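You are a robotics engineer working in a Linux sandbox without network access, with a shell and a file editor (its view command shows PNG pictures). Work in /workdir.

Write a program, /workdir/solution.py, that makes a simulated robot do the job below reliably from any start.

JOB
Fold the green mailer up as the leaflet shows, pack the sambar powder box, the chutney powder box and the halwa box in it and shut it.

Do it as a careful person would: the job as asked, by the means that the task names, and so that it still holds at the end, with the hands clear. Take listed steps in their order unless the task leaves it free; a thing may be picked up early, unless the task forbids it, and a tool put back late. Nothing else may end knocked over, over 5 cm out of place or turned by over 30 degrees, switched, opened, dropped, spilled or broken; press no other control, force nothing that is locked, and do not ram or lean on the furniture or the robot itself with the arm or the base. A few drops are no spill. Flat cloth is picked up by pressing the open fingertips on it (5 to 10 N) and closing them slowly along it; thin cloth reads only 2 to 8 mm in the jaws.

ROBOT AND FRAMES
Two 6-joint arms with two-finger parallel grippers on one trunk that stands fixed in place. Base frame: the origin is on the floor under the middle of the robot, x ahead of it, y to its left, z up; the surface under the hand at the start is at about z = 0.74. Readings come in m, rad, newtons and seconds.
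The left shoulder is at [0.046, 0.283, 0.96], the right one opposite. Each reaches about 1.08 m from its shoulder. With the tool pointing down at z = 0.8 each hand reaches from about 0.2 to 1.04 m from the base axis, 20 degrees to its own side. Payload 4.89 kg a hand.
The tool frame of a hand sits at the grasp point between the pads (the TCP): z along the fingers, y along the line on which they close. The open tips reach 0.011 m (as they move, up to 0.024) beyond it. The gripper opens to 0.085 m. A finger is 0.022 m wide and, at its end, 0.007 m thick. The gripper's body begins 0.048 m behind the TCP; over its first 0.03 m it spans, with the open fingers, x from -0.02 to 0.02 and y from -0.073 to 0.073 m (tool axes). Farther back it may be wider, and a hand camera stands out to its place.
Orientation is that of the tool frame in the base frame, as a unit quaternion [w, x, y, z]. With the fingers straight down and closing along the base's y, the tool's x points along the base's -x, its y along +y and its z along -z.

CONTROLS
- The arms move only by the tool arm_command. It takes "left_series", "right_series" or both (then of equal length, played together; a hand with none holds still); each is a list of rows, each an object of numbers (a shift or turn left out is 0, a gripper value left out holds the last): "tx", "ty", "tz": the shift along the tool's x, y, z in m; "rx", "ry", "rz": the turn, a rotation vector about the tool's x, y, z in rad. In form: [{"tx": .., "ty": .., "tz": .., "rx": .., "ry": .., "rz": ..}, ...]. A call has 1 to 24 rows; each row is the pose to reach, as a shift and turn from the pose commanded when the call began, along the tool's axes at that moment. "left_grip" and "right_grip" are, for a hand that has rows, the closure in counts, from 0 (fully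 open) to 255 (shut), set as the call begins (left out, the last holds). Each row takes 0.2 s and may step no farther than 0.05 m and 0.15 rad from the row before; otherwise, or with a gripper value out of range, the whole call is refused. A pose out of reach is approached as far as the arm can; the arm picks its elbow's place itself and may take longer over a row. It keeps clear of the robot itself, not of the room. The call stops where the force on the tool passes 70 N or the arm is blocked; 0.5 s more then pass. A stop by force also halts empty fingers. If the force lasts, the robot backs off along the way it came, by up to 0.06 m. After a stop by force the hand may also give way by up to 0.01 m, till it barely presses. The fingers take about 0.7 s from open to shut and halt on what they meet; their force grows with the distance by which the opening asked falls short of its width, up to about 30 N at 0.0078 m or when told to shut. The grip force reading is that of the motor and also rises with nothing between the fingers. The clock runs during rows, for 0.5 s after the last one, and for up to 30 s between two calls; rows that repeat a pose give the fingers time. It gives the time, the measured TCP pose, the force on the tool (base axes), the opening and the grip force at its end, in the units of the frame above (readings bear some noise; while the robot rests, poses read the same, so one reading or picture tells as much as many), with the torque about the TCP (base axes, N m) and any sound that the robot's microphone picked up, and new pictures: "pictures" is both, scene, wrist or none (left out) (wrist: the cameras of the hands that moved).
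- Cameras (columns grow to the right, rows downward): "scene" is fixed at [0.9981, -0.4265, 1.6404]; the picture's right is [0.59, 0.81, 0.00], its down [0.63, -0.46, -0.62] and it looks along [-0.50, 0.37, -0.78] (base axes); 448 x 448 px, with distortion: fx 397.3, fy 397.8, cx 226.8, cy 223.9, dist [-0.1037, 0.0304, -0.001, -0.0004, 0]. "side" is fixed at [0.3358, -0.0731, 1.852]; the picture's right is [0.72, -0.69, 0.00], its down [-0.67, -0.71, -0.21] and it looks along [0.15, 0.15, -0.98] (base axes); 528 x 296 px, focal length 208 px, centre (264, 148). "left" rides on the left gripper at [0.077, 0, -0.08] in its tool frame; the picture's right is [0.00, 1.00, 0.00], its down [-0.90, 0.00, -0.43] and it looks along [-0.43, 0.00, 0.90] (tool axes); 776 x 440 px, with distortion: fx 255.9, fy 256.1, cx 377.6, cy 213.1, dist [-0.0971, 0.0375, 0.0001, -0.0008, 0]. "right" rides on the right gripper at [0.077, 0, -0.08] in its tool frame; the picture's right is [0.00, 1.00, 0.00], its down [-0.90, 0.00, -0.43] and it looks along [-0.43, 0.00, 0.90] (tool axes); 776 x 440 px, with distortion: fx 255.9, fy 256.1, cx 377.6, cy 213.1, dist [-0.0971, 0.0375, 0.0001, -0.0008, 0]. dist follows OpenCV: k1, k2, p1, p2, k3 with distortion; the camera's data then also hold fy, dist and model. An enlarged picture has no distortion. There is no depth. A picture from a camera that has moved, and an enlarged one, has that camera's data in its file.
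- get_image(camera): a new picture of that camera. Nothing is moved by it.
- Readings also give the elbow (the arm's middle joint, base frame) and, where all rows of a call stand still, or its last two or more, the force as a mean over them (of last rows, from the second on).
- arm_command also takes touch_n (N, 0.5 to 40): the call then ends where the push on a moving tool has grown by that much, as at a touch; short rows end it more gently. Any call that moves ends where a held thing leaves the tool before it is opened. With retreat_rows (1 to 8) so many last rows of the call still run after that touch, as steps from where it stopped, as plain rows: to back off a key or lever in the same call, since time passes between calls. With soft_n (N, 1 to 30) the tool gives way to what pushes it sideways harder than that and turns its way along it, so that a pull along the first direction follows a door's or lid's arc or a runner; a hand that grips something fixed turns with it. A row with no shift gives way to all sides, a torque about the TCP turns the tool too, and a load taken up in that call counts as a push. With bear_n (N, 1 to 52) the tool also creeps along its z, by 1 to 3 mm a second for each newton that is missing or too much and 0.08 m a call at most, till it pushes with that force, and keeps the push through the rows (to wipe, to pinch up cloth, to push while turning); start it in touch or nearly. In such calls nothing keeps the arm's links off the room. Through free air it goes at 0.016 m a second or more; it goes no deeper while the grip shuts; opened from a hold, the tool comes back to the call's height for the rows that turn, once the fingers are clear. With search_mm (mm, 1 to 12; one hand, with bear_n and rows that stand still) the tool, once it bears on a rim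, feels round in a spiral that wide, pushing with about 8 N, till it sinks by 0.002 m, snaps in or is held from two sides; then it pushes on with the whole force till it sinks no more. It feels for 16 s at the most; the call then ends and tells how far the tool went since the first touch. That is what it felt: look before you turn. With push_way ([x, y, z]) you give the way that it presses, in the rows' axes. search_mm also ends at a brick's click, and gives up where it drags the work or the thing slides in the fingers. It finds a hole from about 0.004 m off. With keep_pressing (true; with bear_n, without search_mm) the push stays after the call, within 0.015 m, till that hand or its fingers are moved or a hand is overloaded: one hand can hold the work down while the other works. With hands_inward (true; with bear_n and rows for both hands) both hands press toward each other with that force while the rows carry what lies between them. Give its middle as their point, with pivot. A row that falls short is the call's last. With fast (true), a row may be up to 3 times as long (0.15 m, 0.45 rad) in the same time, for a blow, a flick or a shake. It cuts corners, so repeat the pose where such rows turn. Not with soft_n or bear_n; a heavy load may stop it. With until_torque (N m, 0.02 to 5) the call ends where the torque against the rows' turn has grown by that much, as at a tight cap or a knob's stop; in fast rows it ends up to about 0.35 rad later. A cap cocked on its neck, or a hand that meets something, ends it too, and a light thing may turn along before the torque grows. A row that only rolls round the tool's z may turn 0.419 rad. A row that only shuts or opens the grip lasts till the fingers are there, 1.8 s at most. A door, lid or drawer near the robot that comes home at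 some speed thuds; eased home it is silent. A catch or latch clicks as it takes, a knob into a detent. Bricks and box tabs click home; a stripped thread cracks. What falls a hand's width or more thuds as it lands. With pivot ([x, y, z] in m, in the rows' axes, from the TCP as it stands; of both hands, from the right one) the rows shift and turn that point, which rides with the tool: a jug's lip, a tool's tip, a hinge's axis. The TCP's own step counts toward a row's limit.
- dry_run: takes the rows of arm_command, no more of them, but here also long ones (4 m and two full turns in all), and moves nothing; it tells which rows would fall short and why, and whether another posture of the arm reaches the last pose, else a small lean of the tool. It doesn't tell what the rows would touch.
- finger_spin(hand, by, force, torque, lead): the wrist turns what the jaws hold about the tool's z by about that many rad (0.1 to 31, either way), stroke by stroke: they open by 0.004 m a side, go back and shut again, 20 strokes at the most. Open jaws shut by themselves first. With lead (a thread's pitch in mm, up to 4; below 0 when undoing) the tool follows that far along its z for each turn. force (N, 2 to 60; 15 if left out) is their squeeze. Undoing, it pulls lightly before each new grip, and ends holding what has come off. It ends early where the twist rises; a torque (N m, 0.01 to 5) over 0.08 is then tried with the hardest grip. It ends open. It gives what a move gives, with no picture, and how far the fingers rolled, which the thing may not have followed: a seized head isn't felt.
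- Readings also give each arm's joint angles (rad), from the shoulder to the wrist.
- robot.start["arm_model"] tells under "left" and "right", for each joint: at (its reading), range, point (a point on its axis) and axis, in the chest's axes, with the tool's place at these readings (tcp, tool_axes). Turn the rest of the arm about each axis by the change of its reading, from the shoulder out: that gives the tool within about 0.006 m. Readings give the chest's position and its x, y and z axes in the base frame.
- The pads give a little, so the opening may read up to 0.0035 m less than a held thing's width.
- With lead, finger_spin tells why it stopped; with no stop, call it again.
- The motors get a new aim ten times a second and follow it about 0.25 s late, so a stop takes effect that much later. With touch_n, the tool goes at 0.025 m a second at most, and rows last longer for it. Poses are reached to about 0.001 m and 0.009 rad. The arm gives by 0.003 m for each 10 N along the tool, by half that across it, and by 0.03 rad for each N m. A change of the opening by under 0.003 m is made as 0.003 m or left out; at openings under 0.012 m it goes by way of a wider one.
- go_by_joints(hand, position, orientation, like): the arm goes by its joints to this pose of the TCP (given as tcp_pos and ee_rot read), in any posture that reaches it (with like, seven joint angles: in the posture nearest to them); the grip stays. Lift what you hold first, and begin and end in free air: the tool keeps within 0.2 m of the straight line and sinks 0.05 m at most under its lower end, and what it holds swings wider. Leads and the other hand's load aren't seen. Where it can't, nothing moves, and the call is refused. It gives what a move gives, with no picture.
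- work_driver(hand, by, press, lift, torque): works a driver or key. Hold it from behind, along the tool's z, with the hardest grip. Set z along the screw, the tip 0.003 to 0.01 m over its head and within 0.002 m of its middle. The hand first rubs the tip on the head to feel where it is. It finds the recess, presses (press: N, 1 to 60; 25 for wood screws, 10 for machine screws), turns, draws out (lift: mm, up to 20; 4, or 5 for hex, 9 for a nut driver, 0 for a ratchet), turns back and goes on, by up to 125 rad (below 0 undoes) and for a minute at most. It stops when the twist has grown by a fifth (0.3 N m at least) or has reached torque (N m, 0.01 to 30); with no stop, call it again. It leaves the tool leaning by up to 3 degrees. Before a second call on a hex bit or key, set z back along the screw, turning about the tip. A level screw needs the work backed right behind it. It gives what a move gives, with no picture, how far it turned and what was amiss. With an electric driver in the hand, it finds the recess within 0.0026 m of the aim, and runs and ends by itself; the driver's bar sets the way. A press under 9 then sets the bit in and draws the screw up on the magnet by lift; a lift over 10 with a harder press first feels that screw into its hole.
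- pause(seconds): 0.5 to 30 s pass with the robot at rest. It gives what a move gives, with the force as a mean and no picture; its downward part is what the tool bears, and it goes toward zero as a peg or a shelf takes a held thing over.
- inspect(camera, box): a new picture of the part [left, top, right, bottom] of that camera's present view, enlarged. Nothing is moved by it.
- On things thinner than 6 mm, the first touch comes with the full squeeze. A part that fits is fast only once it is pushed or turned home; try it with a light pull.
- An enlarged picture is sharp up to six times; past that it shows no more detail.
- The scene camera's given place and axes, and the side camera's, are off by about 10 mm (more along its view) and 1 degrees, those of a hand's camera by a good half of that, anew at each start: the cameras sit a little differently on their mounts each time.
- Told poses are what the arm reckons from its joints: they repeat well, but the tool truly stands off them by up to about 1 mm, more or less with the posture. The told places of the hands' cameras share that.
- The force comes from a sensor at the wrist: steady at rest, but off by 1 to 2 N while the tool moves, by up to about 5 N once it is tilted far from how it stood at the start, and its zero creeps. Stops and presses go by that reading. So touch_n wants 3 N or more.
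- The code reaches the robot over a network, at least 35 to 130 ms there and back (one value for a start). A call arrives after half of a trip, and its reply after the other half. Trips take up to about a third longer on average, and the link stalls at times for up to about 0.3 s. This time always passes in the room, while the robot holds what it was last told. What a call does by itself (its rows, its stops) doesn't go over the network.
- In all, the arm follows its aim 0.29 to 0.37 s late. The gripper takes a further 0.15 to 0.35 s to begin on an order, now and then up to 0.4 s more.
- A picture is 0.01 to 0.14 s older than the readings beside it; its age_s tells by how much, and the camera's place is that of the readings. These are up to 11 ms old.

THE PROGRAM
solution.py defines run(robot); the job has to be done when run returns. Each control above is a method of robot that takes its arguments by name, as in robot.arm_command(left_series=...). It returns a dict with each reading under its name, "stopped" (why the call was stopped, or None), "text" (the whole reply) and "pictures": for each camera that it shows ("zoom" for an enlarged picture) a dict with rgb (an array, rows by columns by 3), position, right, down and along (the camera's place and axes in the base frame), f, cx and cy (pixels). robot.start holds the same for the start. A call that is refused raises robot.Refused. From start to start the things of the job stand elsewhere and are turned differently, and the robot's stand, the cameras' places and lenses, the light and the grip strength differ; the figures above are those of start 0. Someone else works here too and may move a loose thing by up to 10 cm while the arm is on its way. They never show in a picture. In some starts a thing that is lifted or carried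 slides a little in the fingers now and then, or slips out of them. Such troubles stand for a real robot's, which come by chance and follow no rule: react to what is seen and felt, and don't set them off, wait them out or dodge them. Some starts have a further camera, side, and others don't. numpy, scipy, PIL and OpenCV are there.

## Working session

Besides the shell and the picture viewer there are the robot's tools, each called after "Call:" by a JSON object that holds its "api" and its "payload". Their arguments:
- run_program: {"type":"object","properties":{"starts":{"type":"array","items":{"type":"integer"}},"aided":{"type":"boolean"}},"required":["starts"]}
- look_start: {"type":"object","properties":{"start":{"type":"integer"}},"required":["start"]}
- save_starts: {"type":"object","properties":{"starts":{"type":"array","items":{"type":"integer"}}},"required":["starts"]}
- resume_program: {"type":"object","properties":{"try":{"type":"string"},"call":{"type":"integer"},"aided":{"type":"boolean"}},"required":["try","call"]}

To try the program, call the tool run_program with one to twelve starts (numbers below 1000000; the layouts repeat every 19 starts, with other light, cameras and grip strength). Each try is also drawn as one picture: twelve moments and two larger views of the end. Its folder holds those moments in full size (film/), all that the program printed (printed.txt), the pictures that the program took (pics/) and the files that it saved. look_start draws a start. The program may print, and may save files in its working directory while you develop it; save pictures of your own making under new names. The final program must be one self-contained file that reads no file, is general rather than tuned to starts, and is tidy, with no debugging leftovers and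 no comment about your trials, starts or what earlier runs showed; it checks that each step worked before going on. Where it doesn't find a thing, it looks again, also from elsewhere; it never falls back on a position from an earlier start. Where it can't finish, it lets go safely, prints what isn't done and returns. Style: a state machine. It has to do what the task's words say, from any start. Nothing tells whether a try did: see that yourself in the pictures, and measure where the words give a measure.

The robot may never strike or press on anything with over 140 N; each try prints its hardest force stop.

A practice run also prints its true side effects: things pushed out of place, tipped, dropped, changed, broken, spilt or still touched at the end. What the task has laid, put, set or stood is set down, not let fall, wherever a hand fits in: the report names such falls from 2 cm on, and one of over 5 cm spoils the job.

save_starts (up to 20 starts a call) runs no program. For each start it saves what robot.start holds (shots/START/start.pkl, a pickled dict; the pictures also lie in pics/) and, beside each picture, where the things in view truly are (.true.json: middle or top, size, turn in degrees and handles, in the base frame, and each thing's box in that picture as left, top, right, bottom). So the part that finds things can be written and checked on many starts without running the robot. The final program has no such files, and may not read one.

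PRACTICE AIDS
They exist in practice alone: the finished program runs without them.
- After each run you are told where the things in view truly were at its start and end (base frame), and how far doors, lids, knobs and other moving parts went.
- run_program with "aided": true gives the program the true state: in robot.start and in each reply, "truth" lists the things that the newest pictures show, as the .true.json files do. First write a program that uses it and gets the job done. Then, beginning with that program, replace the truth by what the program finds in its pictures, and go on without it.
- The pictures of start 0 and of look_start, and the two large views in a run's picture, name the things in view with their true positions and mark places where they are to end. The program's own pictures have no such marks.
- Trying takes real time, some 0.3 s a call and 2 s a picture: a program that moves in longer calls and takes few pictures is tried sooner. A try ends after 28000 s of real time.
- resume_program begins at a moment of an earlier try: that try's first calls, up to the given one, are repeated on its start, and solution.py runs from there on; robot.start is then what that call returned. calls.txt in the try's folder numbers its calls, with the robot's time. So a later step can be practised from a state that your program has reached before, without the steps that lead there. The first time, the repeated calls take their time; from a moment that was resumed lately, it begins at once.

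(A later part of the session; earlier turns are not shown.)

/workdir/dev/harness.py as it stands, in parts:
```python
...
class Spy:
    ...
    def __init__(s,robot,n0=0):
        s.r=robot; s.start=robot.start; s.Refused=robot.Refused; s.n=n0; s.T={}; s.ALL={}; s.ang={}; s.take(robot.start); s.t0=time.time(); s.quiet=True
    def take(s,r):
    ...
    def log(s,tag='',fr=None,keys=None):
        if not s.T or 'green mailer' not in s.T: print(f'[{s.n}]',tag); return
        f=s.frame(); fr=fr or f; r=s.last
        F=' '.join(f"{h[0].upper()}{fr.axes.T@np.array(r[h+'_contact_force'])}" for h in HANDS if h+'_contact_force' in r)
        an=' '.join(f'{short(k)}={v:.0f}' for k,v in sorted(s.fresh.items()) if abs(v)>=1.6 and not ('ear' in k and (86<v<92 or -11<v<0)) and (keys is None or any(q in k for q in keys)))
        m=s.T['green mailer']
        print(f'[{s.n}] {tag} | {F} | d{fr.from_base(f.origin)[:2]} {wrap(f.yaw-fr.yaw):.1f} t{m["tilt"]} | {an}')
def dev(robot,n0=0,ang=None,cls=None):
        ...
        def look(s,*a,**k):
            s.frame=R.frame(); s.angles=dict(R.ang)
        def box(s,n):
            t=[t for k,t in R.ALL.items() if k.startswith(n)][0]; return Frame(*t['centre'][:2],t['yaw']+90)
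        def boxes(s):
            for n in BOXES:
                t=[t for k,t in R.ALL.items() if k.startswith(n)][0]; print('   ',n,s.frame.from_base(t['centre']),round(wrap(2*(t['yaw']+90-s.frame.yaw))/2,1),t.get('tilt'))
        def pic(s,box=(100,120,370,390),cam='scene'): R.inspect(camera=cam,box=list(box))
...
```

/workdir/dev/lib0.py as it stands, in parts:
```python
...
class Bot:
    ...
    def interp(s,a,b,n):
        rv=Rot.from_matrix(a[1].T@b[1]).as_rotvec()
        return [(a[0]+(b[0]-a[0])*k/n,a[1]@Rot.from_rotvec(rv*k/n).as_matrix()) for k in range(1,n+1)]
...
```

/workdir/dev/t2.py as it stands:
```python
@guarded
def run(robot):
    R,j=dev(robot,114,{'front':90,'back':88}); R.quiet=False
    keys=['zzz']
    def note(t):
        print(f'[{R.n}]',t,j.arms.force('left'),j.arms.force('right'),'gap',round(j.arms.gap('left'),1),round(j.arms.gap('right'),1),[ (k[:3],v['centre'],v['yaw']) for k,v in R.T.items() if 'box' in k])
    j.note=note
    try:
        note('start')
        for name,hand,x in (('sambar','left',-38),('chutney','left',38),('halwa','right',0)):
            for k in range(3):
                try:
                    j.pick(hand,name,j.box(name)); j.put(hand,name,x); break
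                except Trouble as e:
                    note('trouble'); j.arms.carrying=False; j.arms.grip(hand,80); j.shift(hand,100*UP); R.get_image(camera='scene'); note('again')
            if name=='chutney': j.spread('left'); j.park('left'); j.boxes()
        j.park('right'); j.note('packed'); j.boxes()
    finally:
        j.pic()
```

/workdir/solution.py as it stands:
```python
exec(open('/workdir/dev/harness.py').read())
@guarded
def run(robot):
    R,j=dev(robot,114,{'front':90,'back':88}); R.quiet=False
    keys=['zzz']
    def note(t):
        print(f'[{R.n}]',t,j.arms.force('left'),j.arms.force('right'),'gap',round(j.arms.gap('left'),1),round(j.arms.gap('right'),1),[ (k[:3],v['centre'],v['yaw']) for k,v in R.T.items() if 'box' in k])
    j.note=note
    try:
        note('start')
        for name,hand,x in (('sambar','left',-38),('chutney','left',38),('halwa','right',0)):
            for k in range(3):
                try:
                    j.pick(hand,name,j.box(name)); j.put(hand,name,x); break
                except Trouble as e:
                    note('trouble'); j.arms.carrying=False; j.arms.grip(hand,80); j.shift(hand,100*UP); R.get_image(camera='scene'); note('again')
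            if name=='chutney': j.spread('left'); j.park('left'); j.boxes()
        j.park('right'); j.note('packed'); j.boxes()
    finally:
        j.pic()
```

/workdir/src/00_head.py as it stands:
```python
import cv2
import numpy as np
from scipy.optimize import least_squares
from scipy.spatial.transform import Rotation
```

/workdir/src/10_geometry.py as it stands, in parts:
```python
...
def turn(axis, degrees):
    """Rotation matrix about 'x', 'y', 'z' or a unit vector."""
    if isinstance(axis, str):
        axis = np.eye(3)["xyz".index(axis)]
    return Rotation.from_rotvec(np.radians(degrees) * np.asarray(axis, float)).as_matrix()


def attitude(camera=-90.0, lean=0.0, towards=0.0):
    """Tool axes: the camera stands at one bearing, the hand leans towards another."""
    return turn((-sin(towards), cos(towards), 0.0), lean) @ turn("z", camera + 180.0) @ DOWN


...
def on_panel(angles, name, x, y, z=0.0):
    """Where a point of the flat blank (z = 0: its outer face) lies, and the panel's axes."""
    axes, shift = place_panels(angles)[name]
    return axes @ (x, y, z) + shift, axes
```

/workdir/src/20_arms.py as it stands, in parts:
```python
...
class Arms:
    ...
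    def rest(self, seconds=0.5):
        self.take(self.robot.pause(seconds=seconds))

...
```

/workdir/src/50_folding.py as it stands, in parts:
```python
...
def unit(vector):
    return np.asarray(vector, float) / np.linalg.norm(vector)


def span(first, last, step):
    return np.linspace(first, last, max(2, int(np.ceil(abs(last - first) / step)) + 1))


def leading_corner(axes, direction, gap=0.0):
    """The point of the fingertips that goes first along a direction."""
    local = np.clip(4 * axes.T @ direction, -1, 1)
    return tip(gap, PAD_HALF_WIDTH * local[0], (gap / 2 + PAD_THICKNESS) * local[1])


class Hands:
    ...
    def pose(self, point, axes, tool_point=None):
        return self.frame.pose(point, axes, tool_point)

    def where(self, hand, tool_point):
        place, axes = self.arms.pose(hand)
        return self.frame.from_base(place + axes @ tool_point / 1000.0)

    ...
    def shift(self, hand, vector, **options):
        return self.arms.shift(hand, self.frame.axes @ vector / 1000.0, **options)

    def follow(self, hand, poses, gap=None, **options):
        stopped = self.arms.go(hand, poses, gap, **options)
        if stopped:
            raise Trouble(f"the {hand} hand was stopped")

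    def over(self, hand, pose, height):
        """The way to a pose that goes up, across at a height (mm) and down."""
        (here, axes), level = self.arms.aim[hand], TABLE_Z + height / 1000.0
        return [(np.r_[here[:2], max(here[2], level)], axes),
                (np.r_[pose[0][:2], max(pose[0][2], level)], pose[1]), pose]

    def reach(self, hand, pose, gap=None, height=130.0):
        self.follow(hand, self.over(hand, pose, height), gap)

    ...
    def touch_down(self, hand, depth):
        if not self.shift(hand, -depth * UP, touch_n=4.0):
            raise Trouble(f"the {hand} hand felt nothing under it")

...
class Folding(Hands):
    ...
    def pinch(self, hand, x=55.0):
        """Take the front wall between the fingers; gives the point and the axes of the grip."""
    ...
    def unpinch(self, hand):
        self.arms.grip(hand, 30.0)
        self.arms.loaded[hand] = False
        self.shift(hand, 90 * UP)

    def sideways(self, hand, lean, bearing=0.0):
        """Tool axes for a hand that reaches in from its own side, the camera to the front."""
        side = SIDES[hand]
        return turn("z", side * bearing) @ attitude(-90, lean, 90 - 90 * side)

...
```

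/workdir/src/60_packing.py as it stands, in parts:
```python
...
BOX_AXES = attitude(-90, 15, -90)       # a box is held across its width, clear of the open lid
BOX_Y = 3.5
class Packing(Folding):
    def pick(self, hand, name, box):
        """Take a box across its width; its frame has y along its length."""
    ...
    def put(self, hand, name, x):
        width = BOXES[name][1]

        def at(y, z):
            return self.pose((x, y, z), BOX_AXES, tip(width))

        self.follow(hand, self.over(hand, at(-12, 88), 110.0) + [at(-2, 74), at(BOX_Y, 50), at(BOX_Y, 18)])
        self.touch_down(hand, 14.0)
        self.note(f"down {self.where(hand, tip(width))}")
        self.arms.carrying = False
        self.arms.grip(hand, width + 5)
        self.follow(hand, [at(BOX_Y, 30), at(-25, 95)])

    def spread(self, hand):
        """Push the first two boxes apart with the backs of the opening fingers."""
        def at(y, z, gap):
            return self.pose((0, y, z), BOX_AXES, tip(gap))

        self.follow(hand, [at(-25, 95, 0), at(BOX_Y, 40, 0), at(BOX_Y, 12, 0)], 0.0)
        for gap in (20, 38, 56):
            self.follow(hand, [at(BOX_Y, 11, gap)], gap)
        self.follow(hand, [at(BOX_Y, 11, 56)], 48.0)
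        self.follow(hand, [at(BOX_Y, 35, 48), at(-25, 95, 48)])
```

```bash
cd /workdir && rm -f solution.py && python - <<'E' && dev/mk.sh t2
s=open('src/60_packing.py').read()
s=s.replace('''        self.follow(hand, self.over(hand, at(-12, 88), 110.0) + [at(-2, 74), at(BOX_Y, 50), at(BOX_Y, 18)])''',
'''        lane = self.pose((SIDES[hand] * 270, -14, 92), BOX_AXES, tip(width))
        self.follow(hand, self.over(hand, lane, 70.0) + [at(-14, 92), at(-2, 76), at(BOX_Y, 50), at(BOX_Y, 20)])''')
s=s.replace('''        self.follow(hand, [at(BOX_Y, 30), at(-25, 95)])
''','''        self.follow(hand, [at(BOX_Y, 30), at(-25, 95)])

    def leave(self, hand):
        self.follow(hand, [self.pose((SIDES[hand] * 270, -25, 110), BOX_AXES)])
''')
s=s.replace('for gap in (20, 38, 56):\n            self.follow(hand, [at(BOX_Y, 11, gap)], gap)','for gap in (20, 38, 55):\n            self.follow(hand, [at(BOX_Y, 12, gap)], gap)')
s=s.replace('[at(BOX_Y, 11, 56)], 48.0','[at(BOX_Y, 12, 55)], 48.0')
s+='''
    def gather(self, hand):
        """Draw the outer boxes in to the middle one, with a fingertip on each."""
        def at(y, z, gap):
            return self.pose((0, y, z), BOX_AXES, tip(gap, PAD_HALF_WIDTH))

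        self.follow(hand, [at(-25, 95, OPEN), at(BOX_Y, 50, OPEN), at(BOX_Y, 29, OPEN)], OPEN)
        self.touch_down(hand, 10.0)
        level = self.where(hand, tip(OPEN, PAD_HALF_WIDTH))[2]
        self.arms.loaded[hand] = True
        for gap in (OPEN, 76, 68, 60, 54):
            self.follow(hand, [at(BOX_Y, level - 2.5, gap)], gap)
            self.note(f"gather {level:.1f}")
        self.arms.loaded[hand] = False
        self.follow(hand, [at(BOX_Y, 45, 54), at(-25, 95, 54)])
'''
open('src/60_packing.py','w').write(s)
open('src/70_closing.py','w').write('''# ---------------------------------------------------------------- closing

STRADDLE_GAP = 46.0


class Closing(Packing):
    def bend_tuck(self, hand, last=122.0):
        """Pinch the tuck flap by its end and turn it about its crease."""
        side = SIDES[hand]

        def at(angle, x=76.0):
            point, panel = on_panel({**self.angles, "tuck": angle}, "tuck", side * x, TUCK_Y + 27, CARD / 2)
            along = unit(-side * panel[:, 0] - 0.15 * panel[:, 1])
            camera = unit(panel[:, 1] - (panel[:, 1] @ along) * along)
            return self.pose(point, np.column_stack([camera, np.cross(along, camera), along]))

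        first = self.angles["tuck"]
        self.follow(hand, [at(first, 230), at(first, 120), at(first)], 50.0)
        self.follow(hand, [at(first)] * 3, 0.0)
        self.arms.loaded[hand] = True
        self.note(f"tuck pinched {self.arms.gap(hand):.1f}")
        self.follow(hand, [at(angle) for angle in span(first, last, 6.5)])
        self.arms.rest(DWELL)
        self.note("tuck over")
        self.follow(hand, [at(angle) for angle in span(last, 72, 6.5)])
        self.arms.loaded[hand] = False
        self.follow(hand, [at(72)] * 2 + [at(72, 120), at(72, 200)], 36.0)
        self.note("tuck free")

    def fold_wing(self, hand):
        side, name = SIDES[hand], f"{hand} wing"
        axes = self.sideways(hand, 80, -10)

        def behind(angle):
            point, panel = on_panel({**self.angles, name: angle}, name, side * (WING_X + 42), 190.0)
            overshoot = np.interp(angle, (0, 60, 100, 150), (0, 4, 0, 10))
            return self.pose(point + overshoot * panel[:, 2], axes, leading_corner(axes, panel[:, 2]))

        def drawn_back(pose, by):
            return pose[0] - by * pose[1][:, 2], pose[1]

        poses = [behind(angle) for angle in span(-30, 160, 10)]
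        self.follow(hand, [drawn_back(poses[0], 0.07)] + poses, 0.0)
        self.arms.rest(DWELL)
        self.note("wing over")
        self.follow(hand, [behind(angle) for angle in span(140, 80, 20)] + [drawn_back(behind(80), 0.12)])
        self.note("wing free")

    def straddle(self, lid, tuck, camera, forward=0.0):
        """The pose with one fingertip on the lid and the other on the tuck flap."""
        angles = {**self.angles, "lid": lid - self.angles["back"], "tuck": tuck}
        front = on_panel(angles, "tuck", 0.0, TUCK_Y + 38)[0]
        corner, panel = on_panel(angles, "lid", 0.0, TUCK_Y)
        along, across = (front - corner) @ panel[:, 1], (front - corner) @ panel[:, 2]
        rear = corner + (along - np.sqrt(STRADDLE_GAP ** 2 - across ** 2)) * panel[:, 1]
        line = unit(front - rear)
        axes = turn("x", np.degrees(np.arctan2(-line[2], -line[1]))) @ attitude(camera)
        return self.pose((front + rear) / 2 + forward * panel[:, 1], axes, tip(STRADDLE_GAP))

    def shut(self, hand):
        camera = 90 - 90 * SIDES[hand]
        lid, tuck = self.angles["back"] + self.angles["lid"], self.angles["tuck"]
        first = self.straddle(lid, tuck - 8, camera)
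        self.follow(hand, self.over(hand, (first[0] - 0.05 * first[1][:, 2], first[1]), 270.0) + [first], STRADDLE_GAP)
        self.arms.loaded[hand] = True
        self.note("astride")
        for last in (110, 130, 146, 152, 158):
            self.follow(hand, [self.straddle(a, np.interp(a, (92, 112, 135, 152, 160), (tuck, 92, 108, 108, 103)), camera)
                               for a in span(lid, last, 4)])
            lid = last
            self.note(f"lid {last}")
        self.follow(hand, [self.straddle(158, 104, camera, forward) for forward in (6, 12, 17)])
        self.note("slid")
        for last in (170, 183):
            self.follow(hand, [self.straddle(a, 104, camera, 17) for a in span(lid, last, 3)])
            lid = last
            self.note(f"lid {last}")
        self.arms.rest(DWELL)
        self.note("dwelt")
        self.arms.loaded[hand] = False
        self.follow(hand, [self.straddle(a, 104, camera, 17) for a in span(180, 150, 5)])
        self.note("eased")
        self.shift(hand, 90 * UP)
        self.arms.rest(4.0)
        self.note("left")
''')
open('dev/t2.py','w').write('''@guarded
def run(robot):
    R,j=dev(robot,114,{'front':90,'back':88,'lid':4,'tuck':24}); R.quiet=False
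    try:
        for name,hand,x in (('sambar','left',-38),('chutney','left',38),('halwa','right',0)):
            b=j.box(name); j.reach(hand,b.pose((0,0,70),turn('z',-b.yaw)@DOWN),80); R.get_image(camera='scene')
            j.pick(hand,name,j.box(name)); j.put(hand,name,x)
            if name=='chutney': j.spread('left'); j.boxes()
            if name=='halwa': j.boxes(); j.gather(hand)
            j.leave(hand)
        j.note('packed'); j.boxes(); j.look()
        j.pinch('left'); j.bend_tuck('right'); j.look(); j.fold_wing('right'); j.unpinch('left'); j.leave('left'); j.leave('right')
    finally:
        j.pic()
''')
s=open('dev/harness.py').read()
s=s.replace("and not ('ear' in k","and not (k.split()[-1] in ('outer','top','inner') and keys is None and s.terse) and not ('ear' in k").replace("s.quiet=True","s.quiet=True; s.terse=n0>=110")
open('dev/harness.py','w').write(s)
E
```

```text
(no output)
```

Call:
{"api": "resume_program", "payload": {"try": "runs/032_start9", "call": 114, "aided": true}}

```text
start 9: the program ran to its end; ended at 304 s after 8 calls; force stops 0; side effects: parcel is still touched; picture: runs/034_start9/film.png
truly, at the start (base frame, m): green mailer middle [0.572, 0.027, 0.741], turned -99.0 degrees; sambar powder box middle [0.634, 0.425, 0.75], turned 13.0 degrees; green mailer inside top [0.576, 0.027, 0.743], turned -99.0 degrees; chutney powder box middle [0.406, 0.319, 0.75], turned -33.0 degrees; halwa box middle [0.499, -0.309, 0.75], turned -58.0 degrees; green mailer right outer wall middle [0.55, -0.111, 0.741], turned to -0.0 degrees (shut 90.0, open 0.0); green mailer left inner wall middle [0.605, 0.234, 0.741], turned to 0.0 degrees (shut 90.0, open 0.0); green mailer right wall top middle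 [0.545, -0.145, 0.741], turned to 0.0 degrees (shut 90.0, open 0.0); green mailer right inner wall middle [0.539, -0.179, 0.741], turned to 0.0 degrees (shut 90.0, open 0.0); green mailer right front ear middle [0.462, -0.089, 0.741], turned to -0.0 degrees (shut 90.0, open 0.0); green mailer right back ear middle [0.641, -0.117, 0.741], turned to 0.0 degrees (shut 90.0, open 0.0); green mailer left wall top middle [0.6, 0.2, 0.741], turned to 0.0 degrees (shut 90.0, open 0.0); green mailer front wall middle [0.482, 0.042, 0.741], turned to 0.0 degrees (shut 90.0, open 0.0); green mailer back wall middle [0.663, 0.013, 0.741], turned to -0.0 degrees (shut 90.0, open 0.0); green mailer left outer wall middle [0.594, 0.165, 0.741], turned to -0.0 degrees (shut 90.0, open 0.0); green mailer left front ear middle [0.503, 0.172, 0.741], turned to -0.0 degrees (shut 90.0, open 0.0)
truly, at the end (base frame, m): green mailer middle [0.47, 0.002, 0.741], turned -90.0 degrees; sambar powder box middle [0.672, 0.423, 0.75], turned 14.0 degrees; green mailer inside top [0.474, 0.002, 0.743], turned -90.0 degrees; chutney powder box middle [0.406, 0.319, 0.75], turned -33.0 degrees; halwa box middle [0.499, -0.309, 0.75], turned -58.0 degrees; green mailer left inner wall middle [0.471, 0.103, 0.774], turned to 95.5 degrees (shut 90.0, open 0.0); green mailer left outer wall middle [0.471, 0.111, 0.773], turned to 89.6 degrees (shut 90.0, open 0.0); green mailer front wall middle [0.41, 0.002, 0.773], turned to 89.9 degrees (shut 90.0, open 0.0); green mailer back wall middle [0.531, 0.002, 0.773], turned to 89.5 degrees (shut 90.0, open 0.0); green mailer left front ear middle [0.437, 0.107, 0.772], turned to 89.5 degrees (shut 90.0, open 0.0); green mailer left back ear middle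 [0.505, 0.107, 0.772], turned to 89.5 degrees (shut 90.0, open 0.0); green mailer left wall top middle [0.471, 0.107, 0.805], turned to 83.8 degrees (shut 90.0, open 0.0); green mailer lid middle [0.529, 0.002, 0.863], turned to 3.2 degrees (shut 90.0, open 0.0); green mailer right inner wall middle [0.47, -0.099, 0.775], turned to 100.2 degrees (shut 90.0, open 0.0); green mailer left lid wing middle [0.529, 0.122, 0.864], turned to 0.4 degrees (shut 90.0, open 0.0); green mailer right outer wall middle [0.47, -0.106, 0.773], turned to 89.7 degrees (shut 90.0, open 0.0)
truly, parts that move: green mailer right outer wall turns from 90 (shut) to 0 (open) degrees: -0 at the start, -0 to 89.7 on the way, 89.7 at the end; green mailer left inner wall turns from 90 (shut) to 0 (open) degrees: 0 at the start, 0 to 95.5 on the way, 95.5 at the end; green mailer right wall top turns from 90 (shut) to 0 (open) degrees: 0 at the start, 0 to 79 on the way, 79 at the end; green mailer right inner wall turns from 90 (shut) to 0 (open) degrees: 0 at the start, 0 to 100.2 on the way, 100.2 at the end; green mailer right front ear turns from 90 (shut) to 0 (open) degrees: -0 at the start, -0 to -0 on the way, -0 at the end; green mailer right back ear turns from 90 (shut) to 0 (open) degrees: 0 at the start, 0 to 0 on the way, 0 at the end; green mailer left wall top turns from 90 (shut) to 0 (open) degrees: 0 at the start, 0 to 83.8 on the way, 83.8 at the end; green mailer front wall turns from 90 (shut) to 0 (open) degrees: 0 at the start, 0 to 89.9 on the way, 89.9 at the end
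[118] gripped 49.3 | L[1.3 0.2 4.7] R[-1.3  0.6  0.1] | d[0. 0.] 0.0 t0 | lid=3 tuck=24
TROUBLE the left hand felt nothing under it ['put:32', 'touch_down:70']
```

```bash
cd /workdir && ls && wc -l src/*.py dev/* && cat src/00_head.py src/10_geometry.py src/20_arms.py
```

```text
dev
pics
runs
shots
solution.py
src
start0
      4 src/00_head.py
    135 src/10_geometry.py
    116 src/20_arms.py
    348 src/50_folding.py
     65 src/60_packing.py
     85 src/70_closing.py
      0 dev/__pycache__
     20 dev/cam.py
     78 dev/harness.py
     71 dev/lib0.py
      5 dev/mk.sh
      2 dev/out.sh
     15 dev/show.py
     52 dev/t1.py
     14 dev/t2.py
   1010 totalwc: dev/__pycache__: Is a directory
```

```bash
cd /workdir && cat src/50_folding.py
```

```text
# ---------------------------------------------------------------- folding

UP = np.array([0.0, 0.0, 1.0])
DWELL = 6.0                             # s for which a fold is kept, so that it takes its set
STIFFNESS = 2.3                         # N for each mm that a hand is held off its aim
ROLL_TILT = 12.0                        # degrees by which that hand leans to the front
ROLL_GAP = 40.0                         # mm between the fingers that wipe a side wall down
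PARKED = {"left": np.array([0.45, 0.36, 1.04]), "right": np.array([0.45, -0.36, 1.04])}


def other(hand):
    return "left" if hand == "right" else "right"


def unit(vector):
    return np.asarray(vector, float) / np.linalg.norm(vector)


def span(first, last, step):
    return np.linspace(first, last, max(2, int(np.ceil(abs(last - first) / step)) + 1))


def leading_corner(axes, direction, gap=0.0):
    """The point of the fingertips that goes first along a direction."""
    local = np.clip(4 * axes.T @ direction, -1, 1)
    return tip(gap, PAD_HALF_WIDTH * local[0], (gap / 2 + PAD_THICKNESS) * local[1])


class Hands:
    """Moves of the two hands, told in the mailer's frame."""

    def __init__(self, arms):
        self.arms = arms
        self.frame = None
        self.angles = {}

    def pose(self, point, axes, tool_point=None):
        return self.frame.pose(point, axes, tool_point)

    def where(self, hand, tool_point):
        place, axes = self.arms.pose(hand)
        return self.frame.from_base(place + axes @ tool_point / 1000.0)

    def push(self, hand):
        """The force with which a hand pushes."""
        return -self.frame.axes.T @ self.arms.force(hand)

    def shift(self, hand, vector, **options):
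        return self.arms.shift(hand, self.frame.axes @ vector / 1000.0, **options)

    def follow(self, hand, poses, gap=None, **options):
        stopped = self.arms.go(hand, poses, gap, **options)
        if stopped:
            raise Trouble(f"the {hand} hand was stopped")

    def over(self, hand, pose, height):
        """The way to a pose that goes up, across at a height (mm) and down."""
        (here, axes), level = self.arms.aim[hand], TABLE_Z + height / 1000.0
        return [(np.r_[here[:2], max(here[2], level)], axes),
                (np.r_[pose[0][:2], max(pose[0][2], level)], pose[1]), pose]

    def reach(self, hand, pose, gap=None, height=130.0):
        self.follow(hand, self.over(hand, pose, height), gap)

    def park(self, *hands, height=200.0):
        self.arms.move({hand: self.over(hand, (PARKED[hand], DOWN), height) for hand in hands})

    def touch_down(self, hand, depth):
        if not self.shift(hand, -depth * UP, touch_n=4.0):
            raise Trouble(f"the {hand} hand felt nothing under it")

    def hold(self, hand, point, axes, gap, force, height=130.0):
        """Pin the mailer to the table with the fingertips."""
        above = [self.pose(np.add(point, z * UP), axes, leading_corner(axes, -UP, gap)) for z in (20, 9, 5)]
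        self.follow(hand, self.over(hand, above[0], height) + above[1:], gap)
        self.touch_down(hand, 12.0)
        self.arms.loaded[hand] = True
        along = self.frame.axes.T @ self.arms.aim[hand][1][:, 2]
        self.shift(hand, unit(along - 0.7 * UP) * force / 2.5)
        missing = -force * UP - self.push(hand)
        if np.linalg.norm(missing) > 0.15 * force:
            self.shift(hand, missing / 3.0)

    def unload(self, hand):
        """The pose at which a pressing hand stands, to go to before it is lifted."""
        self.arms.loaded[hand] = False
        place, axes = self.arms.pose(hand)
        return place + 0.002 * UP, axes

    def let_go(self, hand, height=110.0):
        place, axes = self.unload(hand)
        self.follow(hand, [(place, axes), (place + height / 1000.0 * UP, axes)])

    def prise(self, hand, edge, inward, radius, force, last=60.0):
        """Bend a short flat flap up by its cut edge, on the friction of the fingertips."""
        edge, inward = np.array([*edge, 0.0]), np.array([*inward, 0.0])
        axes = attitude(np.degrees(np.arctan2(-inward[1], -inward[0])))
        corner = leading_corner(axes, inward)

        def at(point):
            return self.pose(point, axes, corner)

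        outside = edge - 8 * inward
        self.follow(hand, self.over(hand, at(outside + 15 * UP), 90.0)
                    + [at(outside + z * UP) for z in (8, 5, 3.5, 2, 0.5, -1, -2.5)], 0.0)
        self.arms.loaded[hand] = True
        edge[2] = outside[2] = self.where(hand, corner)[2] + 0.3
        self.follow(hand, [at(outside), at(edge + inward * force / STIFFNESS)], step=0.006)
        found = (self.where(hand, corner) - edge) @ inward
        felt = self.push(hand) @ inward
        lead = (2 * force - felt) / STIFFNESS - found
        self.note(f"edge found {found:.1f} felt {felt:.1f} lead {lead:.1f} level {edge[2]:.1f}")
        edge += found * inward

        def raised(angle):
            return edge + radius * ((1 - cos(angle)) * inward + sin(angle) * UP)

        self.follow(hand, [at(raised(a) + lead * (cos(0.8 * a) * inward - sin(0.8 * a) * UP))
                           for a in span(0, last, 5)])
        self.note("prised")
        self.follow(hand, [at(raised(last - 10) - 6 * inward), at(outside + 45 * UP)])
        self.arms.loaded[hand] = False
        return found * inward

    def note(self, text):
        pass


class Folding(Hands):
    def spot(self, name, x, y, **angles):
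        return on_panel({**self.angles, **{k.replace("_", " "): v for k, v in angles.items()}}, name, x, y)[0]

    def swing(self, hand, wall, x, end, shape):
        """Bring a fingertip under the raised end of a wall and push the wall upright."""
        way = -1 if wall == "front" else 1
        poses = []
        for angle in span(self.angles[wall], 100, 5):
            axes = attitude(90 * way, np.interp(angle, (0, 50), (10, 18)), 90 * way)
            edge = self.spot(end[0], x, end[1], **shape(angle))
            overlap = min(np.interp(angle, (30, 100), (25, 18)), edge[2] - 4.0)
            poses.append(self.pose(edge + overlap * axes[:, 2], axes, tip(0, -PAD_HALF_WIDTH)))
        outside = (poses[0][0] + self.frame.axes @ (0, 0.012 * way, 0), poses[0][1])
        above = [(outside[0] + z * UP, outside[1]) for z in (0.018, 0.008, 0.003, 0.0)]
        self.follow(hand, self.over(hand, above[0], 70.0) + above[1:] + poses, 0.0)
        self.note("swung")

    def overbend(self, hand, wall, x, last=149.0):
        """Lay an upright wall far over and keep it there, so that it springs back to upright."""
        way = -1 if wall == "front" else 1

        def behind(angle):
            axes = attitude(90 * way, np.interp(angle, (60, 100, 140), (35, 18, 10)), 90 * way)
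            point = self.spot(wall, x, way * (LID_Y - 7), **{wall: angle})
            return self.pose(point - (0, way, 0), axes, tip(0, -PAD_HALF_WIDTH))

        self.follow(hand, [behind(angle) for angle in span(102, last, 7)])
        self.arms.loaded[hand] = True
        self.arms.rest(DWELL)
        self.note("overbent")
        place, axes = behind(70)
        self.follow(hand, [behind(angle) for angle in span(last - 10, 70, 14)]
                    + [(place + self.frame.axes @ (0, 0.025 * way, 0.02), axes)])
        self.arms.loaded[hand] = False
        self.note("sprung")

    def lift_front(self):
        worker = "left" if self.frame.axes[1, 1] < 0 else "right"
        side = np.sign(self.frame.axes[1, 0]) * (1 if worker == "left" else -1)
        self.hold(other(worker), (-20 * side, 25, CARD), attitude(90, 22, 90), OPEN, 38.0)
        self.note("held")
        self.prise(worker, (26 * side, -LID_Y), (0, 1), HEIGHT, 15.0)
        self.angles["front"] = 25.0
        self.swing(worker, "front", 26 * side, ("front", -LID_Y), lambda angle: {"front": angle})
        self.overbend(worker, "front", 26 * side)
        self.shift(worker, 70 * UP)
        self.let_go(other(worker))
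        return worker

    def drag(self, hand, goal):
        """Pinch the front wall and slide the mailer to another place."""
        side = 1 if hand == "right" else -1
        grip = np.array([35.0 * side, -HALF_WIDTH, 32.0])
        axes = attitude(90 - 90 * side)
        self.reach(hand, self.pose(grip + (0, -3, 0), axes), 40.0)
        self.follow(hand, [self.pose(grip, axes)], 0.0)
        self.note(f"pinched {self.arms.gap(hand):.1f}")
        here = self.frame
        swing = wrap(goal.yaw - here.yaw)
        count = int(np.ceil(max(abs(swing) / 6, np.linalg.norm(goal.origin - here.origin) / 0.02, 1)))
        frames = [Frame(*(here.origin + (goal.origin - here.origin) * k)[:2], here.yaw + swing * k)
                  for k in np.arange(1, count + 1) / count]
        self.follow(hand, [f.pose(grip, axes) for f in frames])
        self.frame = goal
        self.note("dragged")
        self.arms.grip(hand, 40.0)
        self.shift(hand, 90 * UP)

    def lift_back(self):
        self.hold("left", (-15, 150, CARD), attitude(-90, 18, -90), OPEN, 38.0)
        self.note("held")
        self.prise("right", (20, END_Y), (0, -1), END_Y - TUCK_Y, 14.0, 55.0)
        self.note("released")
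        self.let_go("left")

    def raise_back(self):
        self.hold("left", (-158, -15, CARD), attitude(180, 30, 180), 40.0, 30.0)
        self.note("held")
        self.swing("right", "back", -30.0, ("tuck", END_Y), lambda angle: {"back": angle, "lid": min(angle, 10.0)})
        axes = attitude(90, 18, 90)
        self.follow("right", [self.pose(self.spot("lid", -30, TUCK_Y, back=100, lid=8) + (0, 2, 0), axes, tip(0, -PAD_HALF_WIDTH))])
        self.overbend("right", "back", -30.0)
        self.follow("right", [self.pose((230, 130, 110), attitude(0, 20, 0))])
        self.let_go("left")

    def pinch(self, hand, x=55.0):
        """Take the front wall between the fingers; gives the point and the axes of the grip."""
        side = SIDES[hand]
        point, axes = np.array([x * side, -HALF_WIDTH, 32.0]), attitude(90 - 90 * side)
        self.reach(hand, self.pose(point - (0, 5, 0), axes), 44.0)
        self.follow(hand, [self.pose(point, axes)], 0.0)
        self.arms.rest()
        self.arms.loaded[hand] = True
        self.angles["front"] = 90.0
        self.note(f"pinched {self.arms.gap(hand):.1f}")
        return point, axes

    def unpinch(self, hand):
        self.arms.grip(hand, 30.0)
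        self.arms.loaded[hand] = False
        self.shift(hand, 90 * UP)

    def sideways(self, hand, lean, bearing=0.0):
        """Tool axes for a hand that reaches in from its own side, the camera to the front."""
        side = SIDES[hand]
        return turn("z", side * bearing) @ attitude(-90, lean, 90 - 90 * side)

    def fold_ear(self, hand, wall):
        side, way = SIDES[hand], (-1 if wall == "front" else 1)
        name = f"{hand} {wall} ear"
        radius = 42 if wall == "back" else 35
        axes = self.sideways(hand, 54, -8 if wall == "back" else 0)

        def behind(angle):
            point, panel = on_panel({**self.angles, name: angle}, name, side * (EAR_X + radius), way * (HALF_WIDTH + 17))
            corner = leading_corner(axes, panel[:, 2])
            point[2] = 11.0 + (axes @ (corner - leading_corner(axes, -UP)))[2]
            return self.pose(point + np.interp(angle, (110, 150), (0, 2)) * panel[:, 2], axes, corner)

        def drawn_back(pose, by):
            return pose[0] - by * pose[1][:, 2], pose[1]

        poses = [behind(angle) for angle in span(-30, 152, 10)]
        self.follow(hand, self.over(hand, drawn_back(poses[0], 0.06), 90.0) + poses, 0.0)
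        self.arms.rest(DWELL)
        self.follow(hand, [behind(angle) for angle in span(135, 80, 18)] + [drawn_back(behind(80), 0.09)])

    def square_back(self, hand):
        """Push the back wall up against the stop that its ear makes."""
        side = SIDES[hand]
        axes = self.sideways(hand, 54, 28)
        corner = leading_corner(axes, np.array([0.0, -1.0, 0.0]))

        def behind(y, x=88.0):
            return self.pose((side * x, HALF_WIDTH + y, 48), axes, corner)

        self.follow(hand, [behind(0, 210), behind(35, 170), behind(22), behind(8), behind(-3)])
        self.arms.rest(DWELL)
        self.follow(hand, [behind(25), behind(35, 170), behind(0, 220)])

    def raise_flap(self, hand, grip):
        """Tip the tray, put a finger under the side flap and stand the flap up."""
        side, holder = SIDES[hand], other(hand)
        edge = np.array([-side * HALF_LENGTH, 0.0, 0.0])
        inward = np.array([-side, 0.0, 0.0])

        def tipped(angle):
            tilt = turn("y", -side * angle)
            return self.pose(edge + tilt @ (grip[0] - edge), tilt @ grip[1])

        def under(angle, gap=0.0):
            axes = (turn("x", np.interp(angle, (35, 85), (5, ROLL_TILT)))
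                    @ attitude(-90, np.interp(angle, (25, 80), (35, 0)), 90 - 90 * side))
            bends = {f"{hand} outer": angle, f"{hand} top": 3, f"{hand} inner": 3}
            end = on_panel(bends, f"{hand} inner", side * END_X, 0.0)[0]
            back = tip(gap, 0, np.sign(inward @ axes[:, 1]) * (gap / 2 + PAD_THICKNESS))
            return self.pose(end + 18 * axes[:, 2], axes, back)

        first = under(17)
        outside = (first[0] - self.frame.axes @ inward * 0.025, first[1])
        self.follow(hand, self.over(hand, outside, 120.0), 0.0)
        self.follow(holder, [tipped(angle) for angle in (3, 6, 9)])
        self.follow(hand, [first, under(20)])
        self.arms.loaded[hand] = True
        self.arms.move({holder: [tipped(angle) for angle in (7, 5, 3, 1.5, 0)],
                        hand: [under(angle) for angle in (22, 24, 26, 28, 30)]})
        self.follow(hand, [under(angle) for angle in span(36, 72, 9)])
        self.follow(hand, [under(angle, ROLL_GAP) for angle in (76, 80, 85, 90)], ROLL_GAP)
        self.note("upright")

    def roll_flap(self, hand):
        """Wipe the upright flap's upper half in and down, and press its tabs home with the palm."""
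        side = SIDES[hand]
        upright, leaning = (turn("x", tilt) @ attitude(-90) for tilt in (ROLL_TILT, 38.0))
        way = np.sign(-side * upright[0, 1])

        def on_wall(bend):
            bends = {f"{hand} outer": 90, f"{hand} top": 0.62 * bend, f"{hand} inner": 0.38 * bend}
            point = on_panel(bends, f"{hand} inner", side * (INNER_X + ROLL_GAP - 2), 0.0)[0]
            return self.pose(point, upright, tip(ROLL_GAP, PAD_HALF_WIDTH, way * (ROLL_GAP / 2 + PAD_THICKNESS)))

        def astride(gap, *heights, axes=upright, y=0.0):
            outer_pad = tip(gap, PAD_HALF_WIDTH, -way * gap / 2)
            return [self.pose((side * (HALF_LENGTH + 2), y, z), axes, outer_pad) for z in heights]

        def low(gap, *heights):
            return astride(gap, *heights, axes=leaning, y=12.0)

        self.follow(hand, [on_wall(bend) for bend in span(12, 82, 14)] + astride(ROLL_GAP, 66, 54, 42, 30))
        self.note("wiped")
        self.follow(hand, astride(29, 28, 28), 29.0)
        clicks = self.arms.clicks
        for squeeze in (8.3, 9.3, 7.3, 8.3):
            self.follow(hand, astride(19, 28, 29, 30), 19.0)
            self.note(f"gap {self.arms.gap(hand):.1f}")
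            self.follow(hand, astride(11, *span(32, 42, 2)), 3.0)
            self.note(f"gap {self.arms.gap(hand):.1f}")
            self.follow(hand, astride(12, 40, 38) + low(12, 34, 22, 15), 12.5)
            self.follow(hand, low(10, 15, 15, 15, 11, 7, 4), squeeze)
            self.note(f"gap {self.arms.gap(hand):.1f}")
            if self.arms.gap(hand) < 12.0:
                self.shift(hand, -UP * np.clip(42.0 + self.push(hand)[2], 0.0, 35.0) / STIFFNESS, step=0.003)
            self.note(f"pressed, gap {self.arms.gap(hand):.1f} z {self.where(hand, tip(9, 11))[2]:.1f}")
            self.follow(hand, low(12, 12, 20, 38), 15.0)
            if self.arms.clicks >= clicks + 2:
                break
        self.arms.loaded[hand] = False
        self.follow(hand, low(14, 50, 90), 26.0)
        self.note("rolled")

    def fold_side(self, hand, grip=None):
        grip = grip or self.pinch(other(hand))
        for wall in ("back", "front"):
            self.fold_ear(hand, wall)
        if self.angles["back"] < 86:
            self.square_back(hand)
        self.raise_flap(hand, grip)
        self.roll_flap(hand)
        self.unpinch(other(hand))
```

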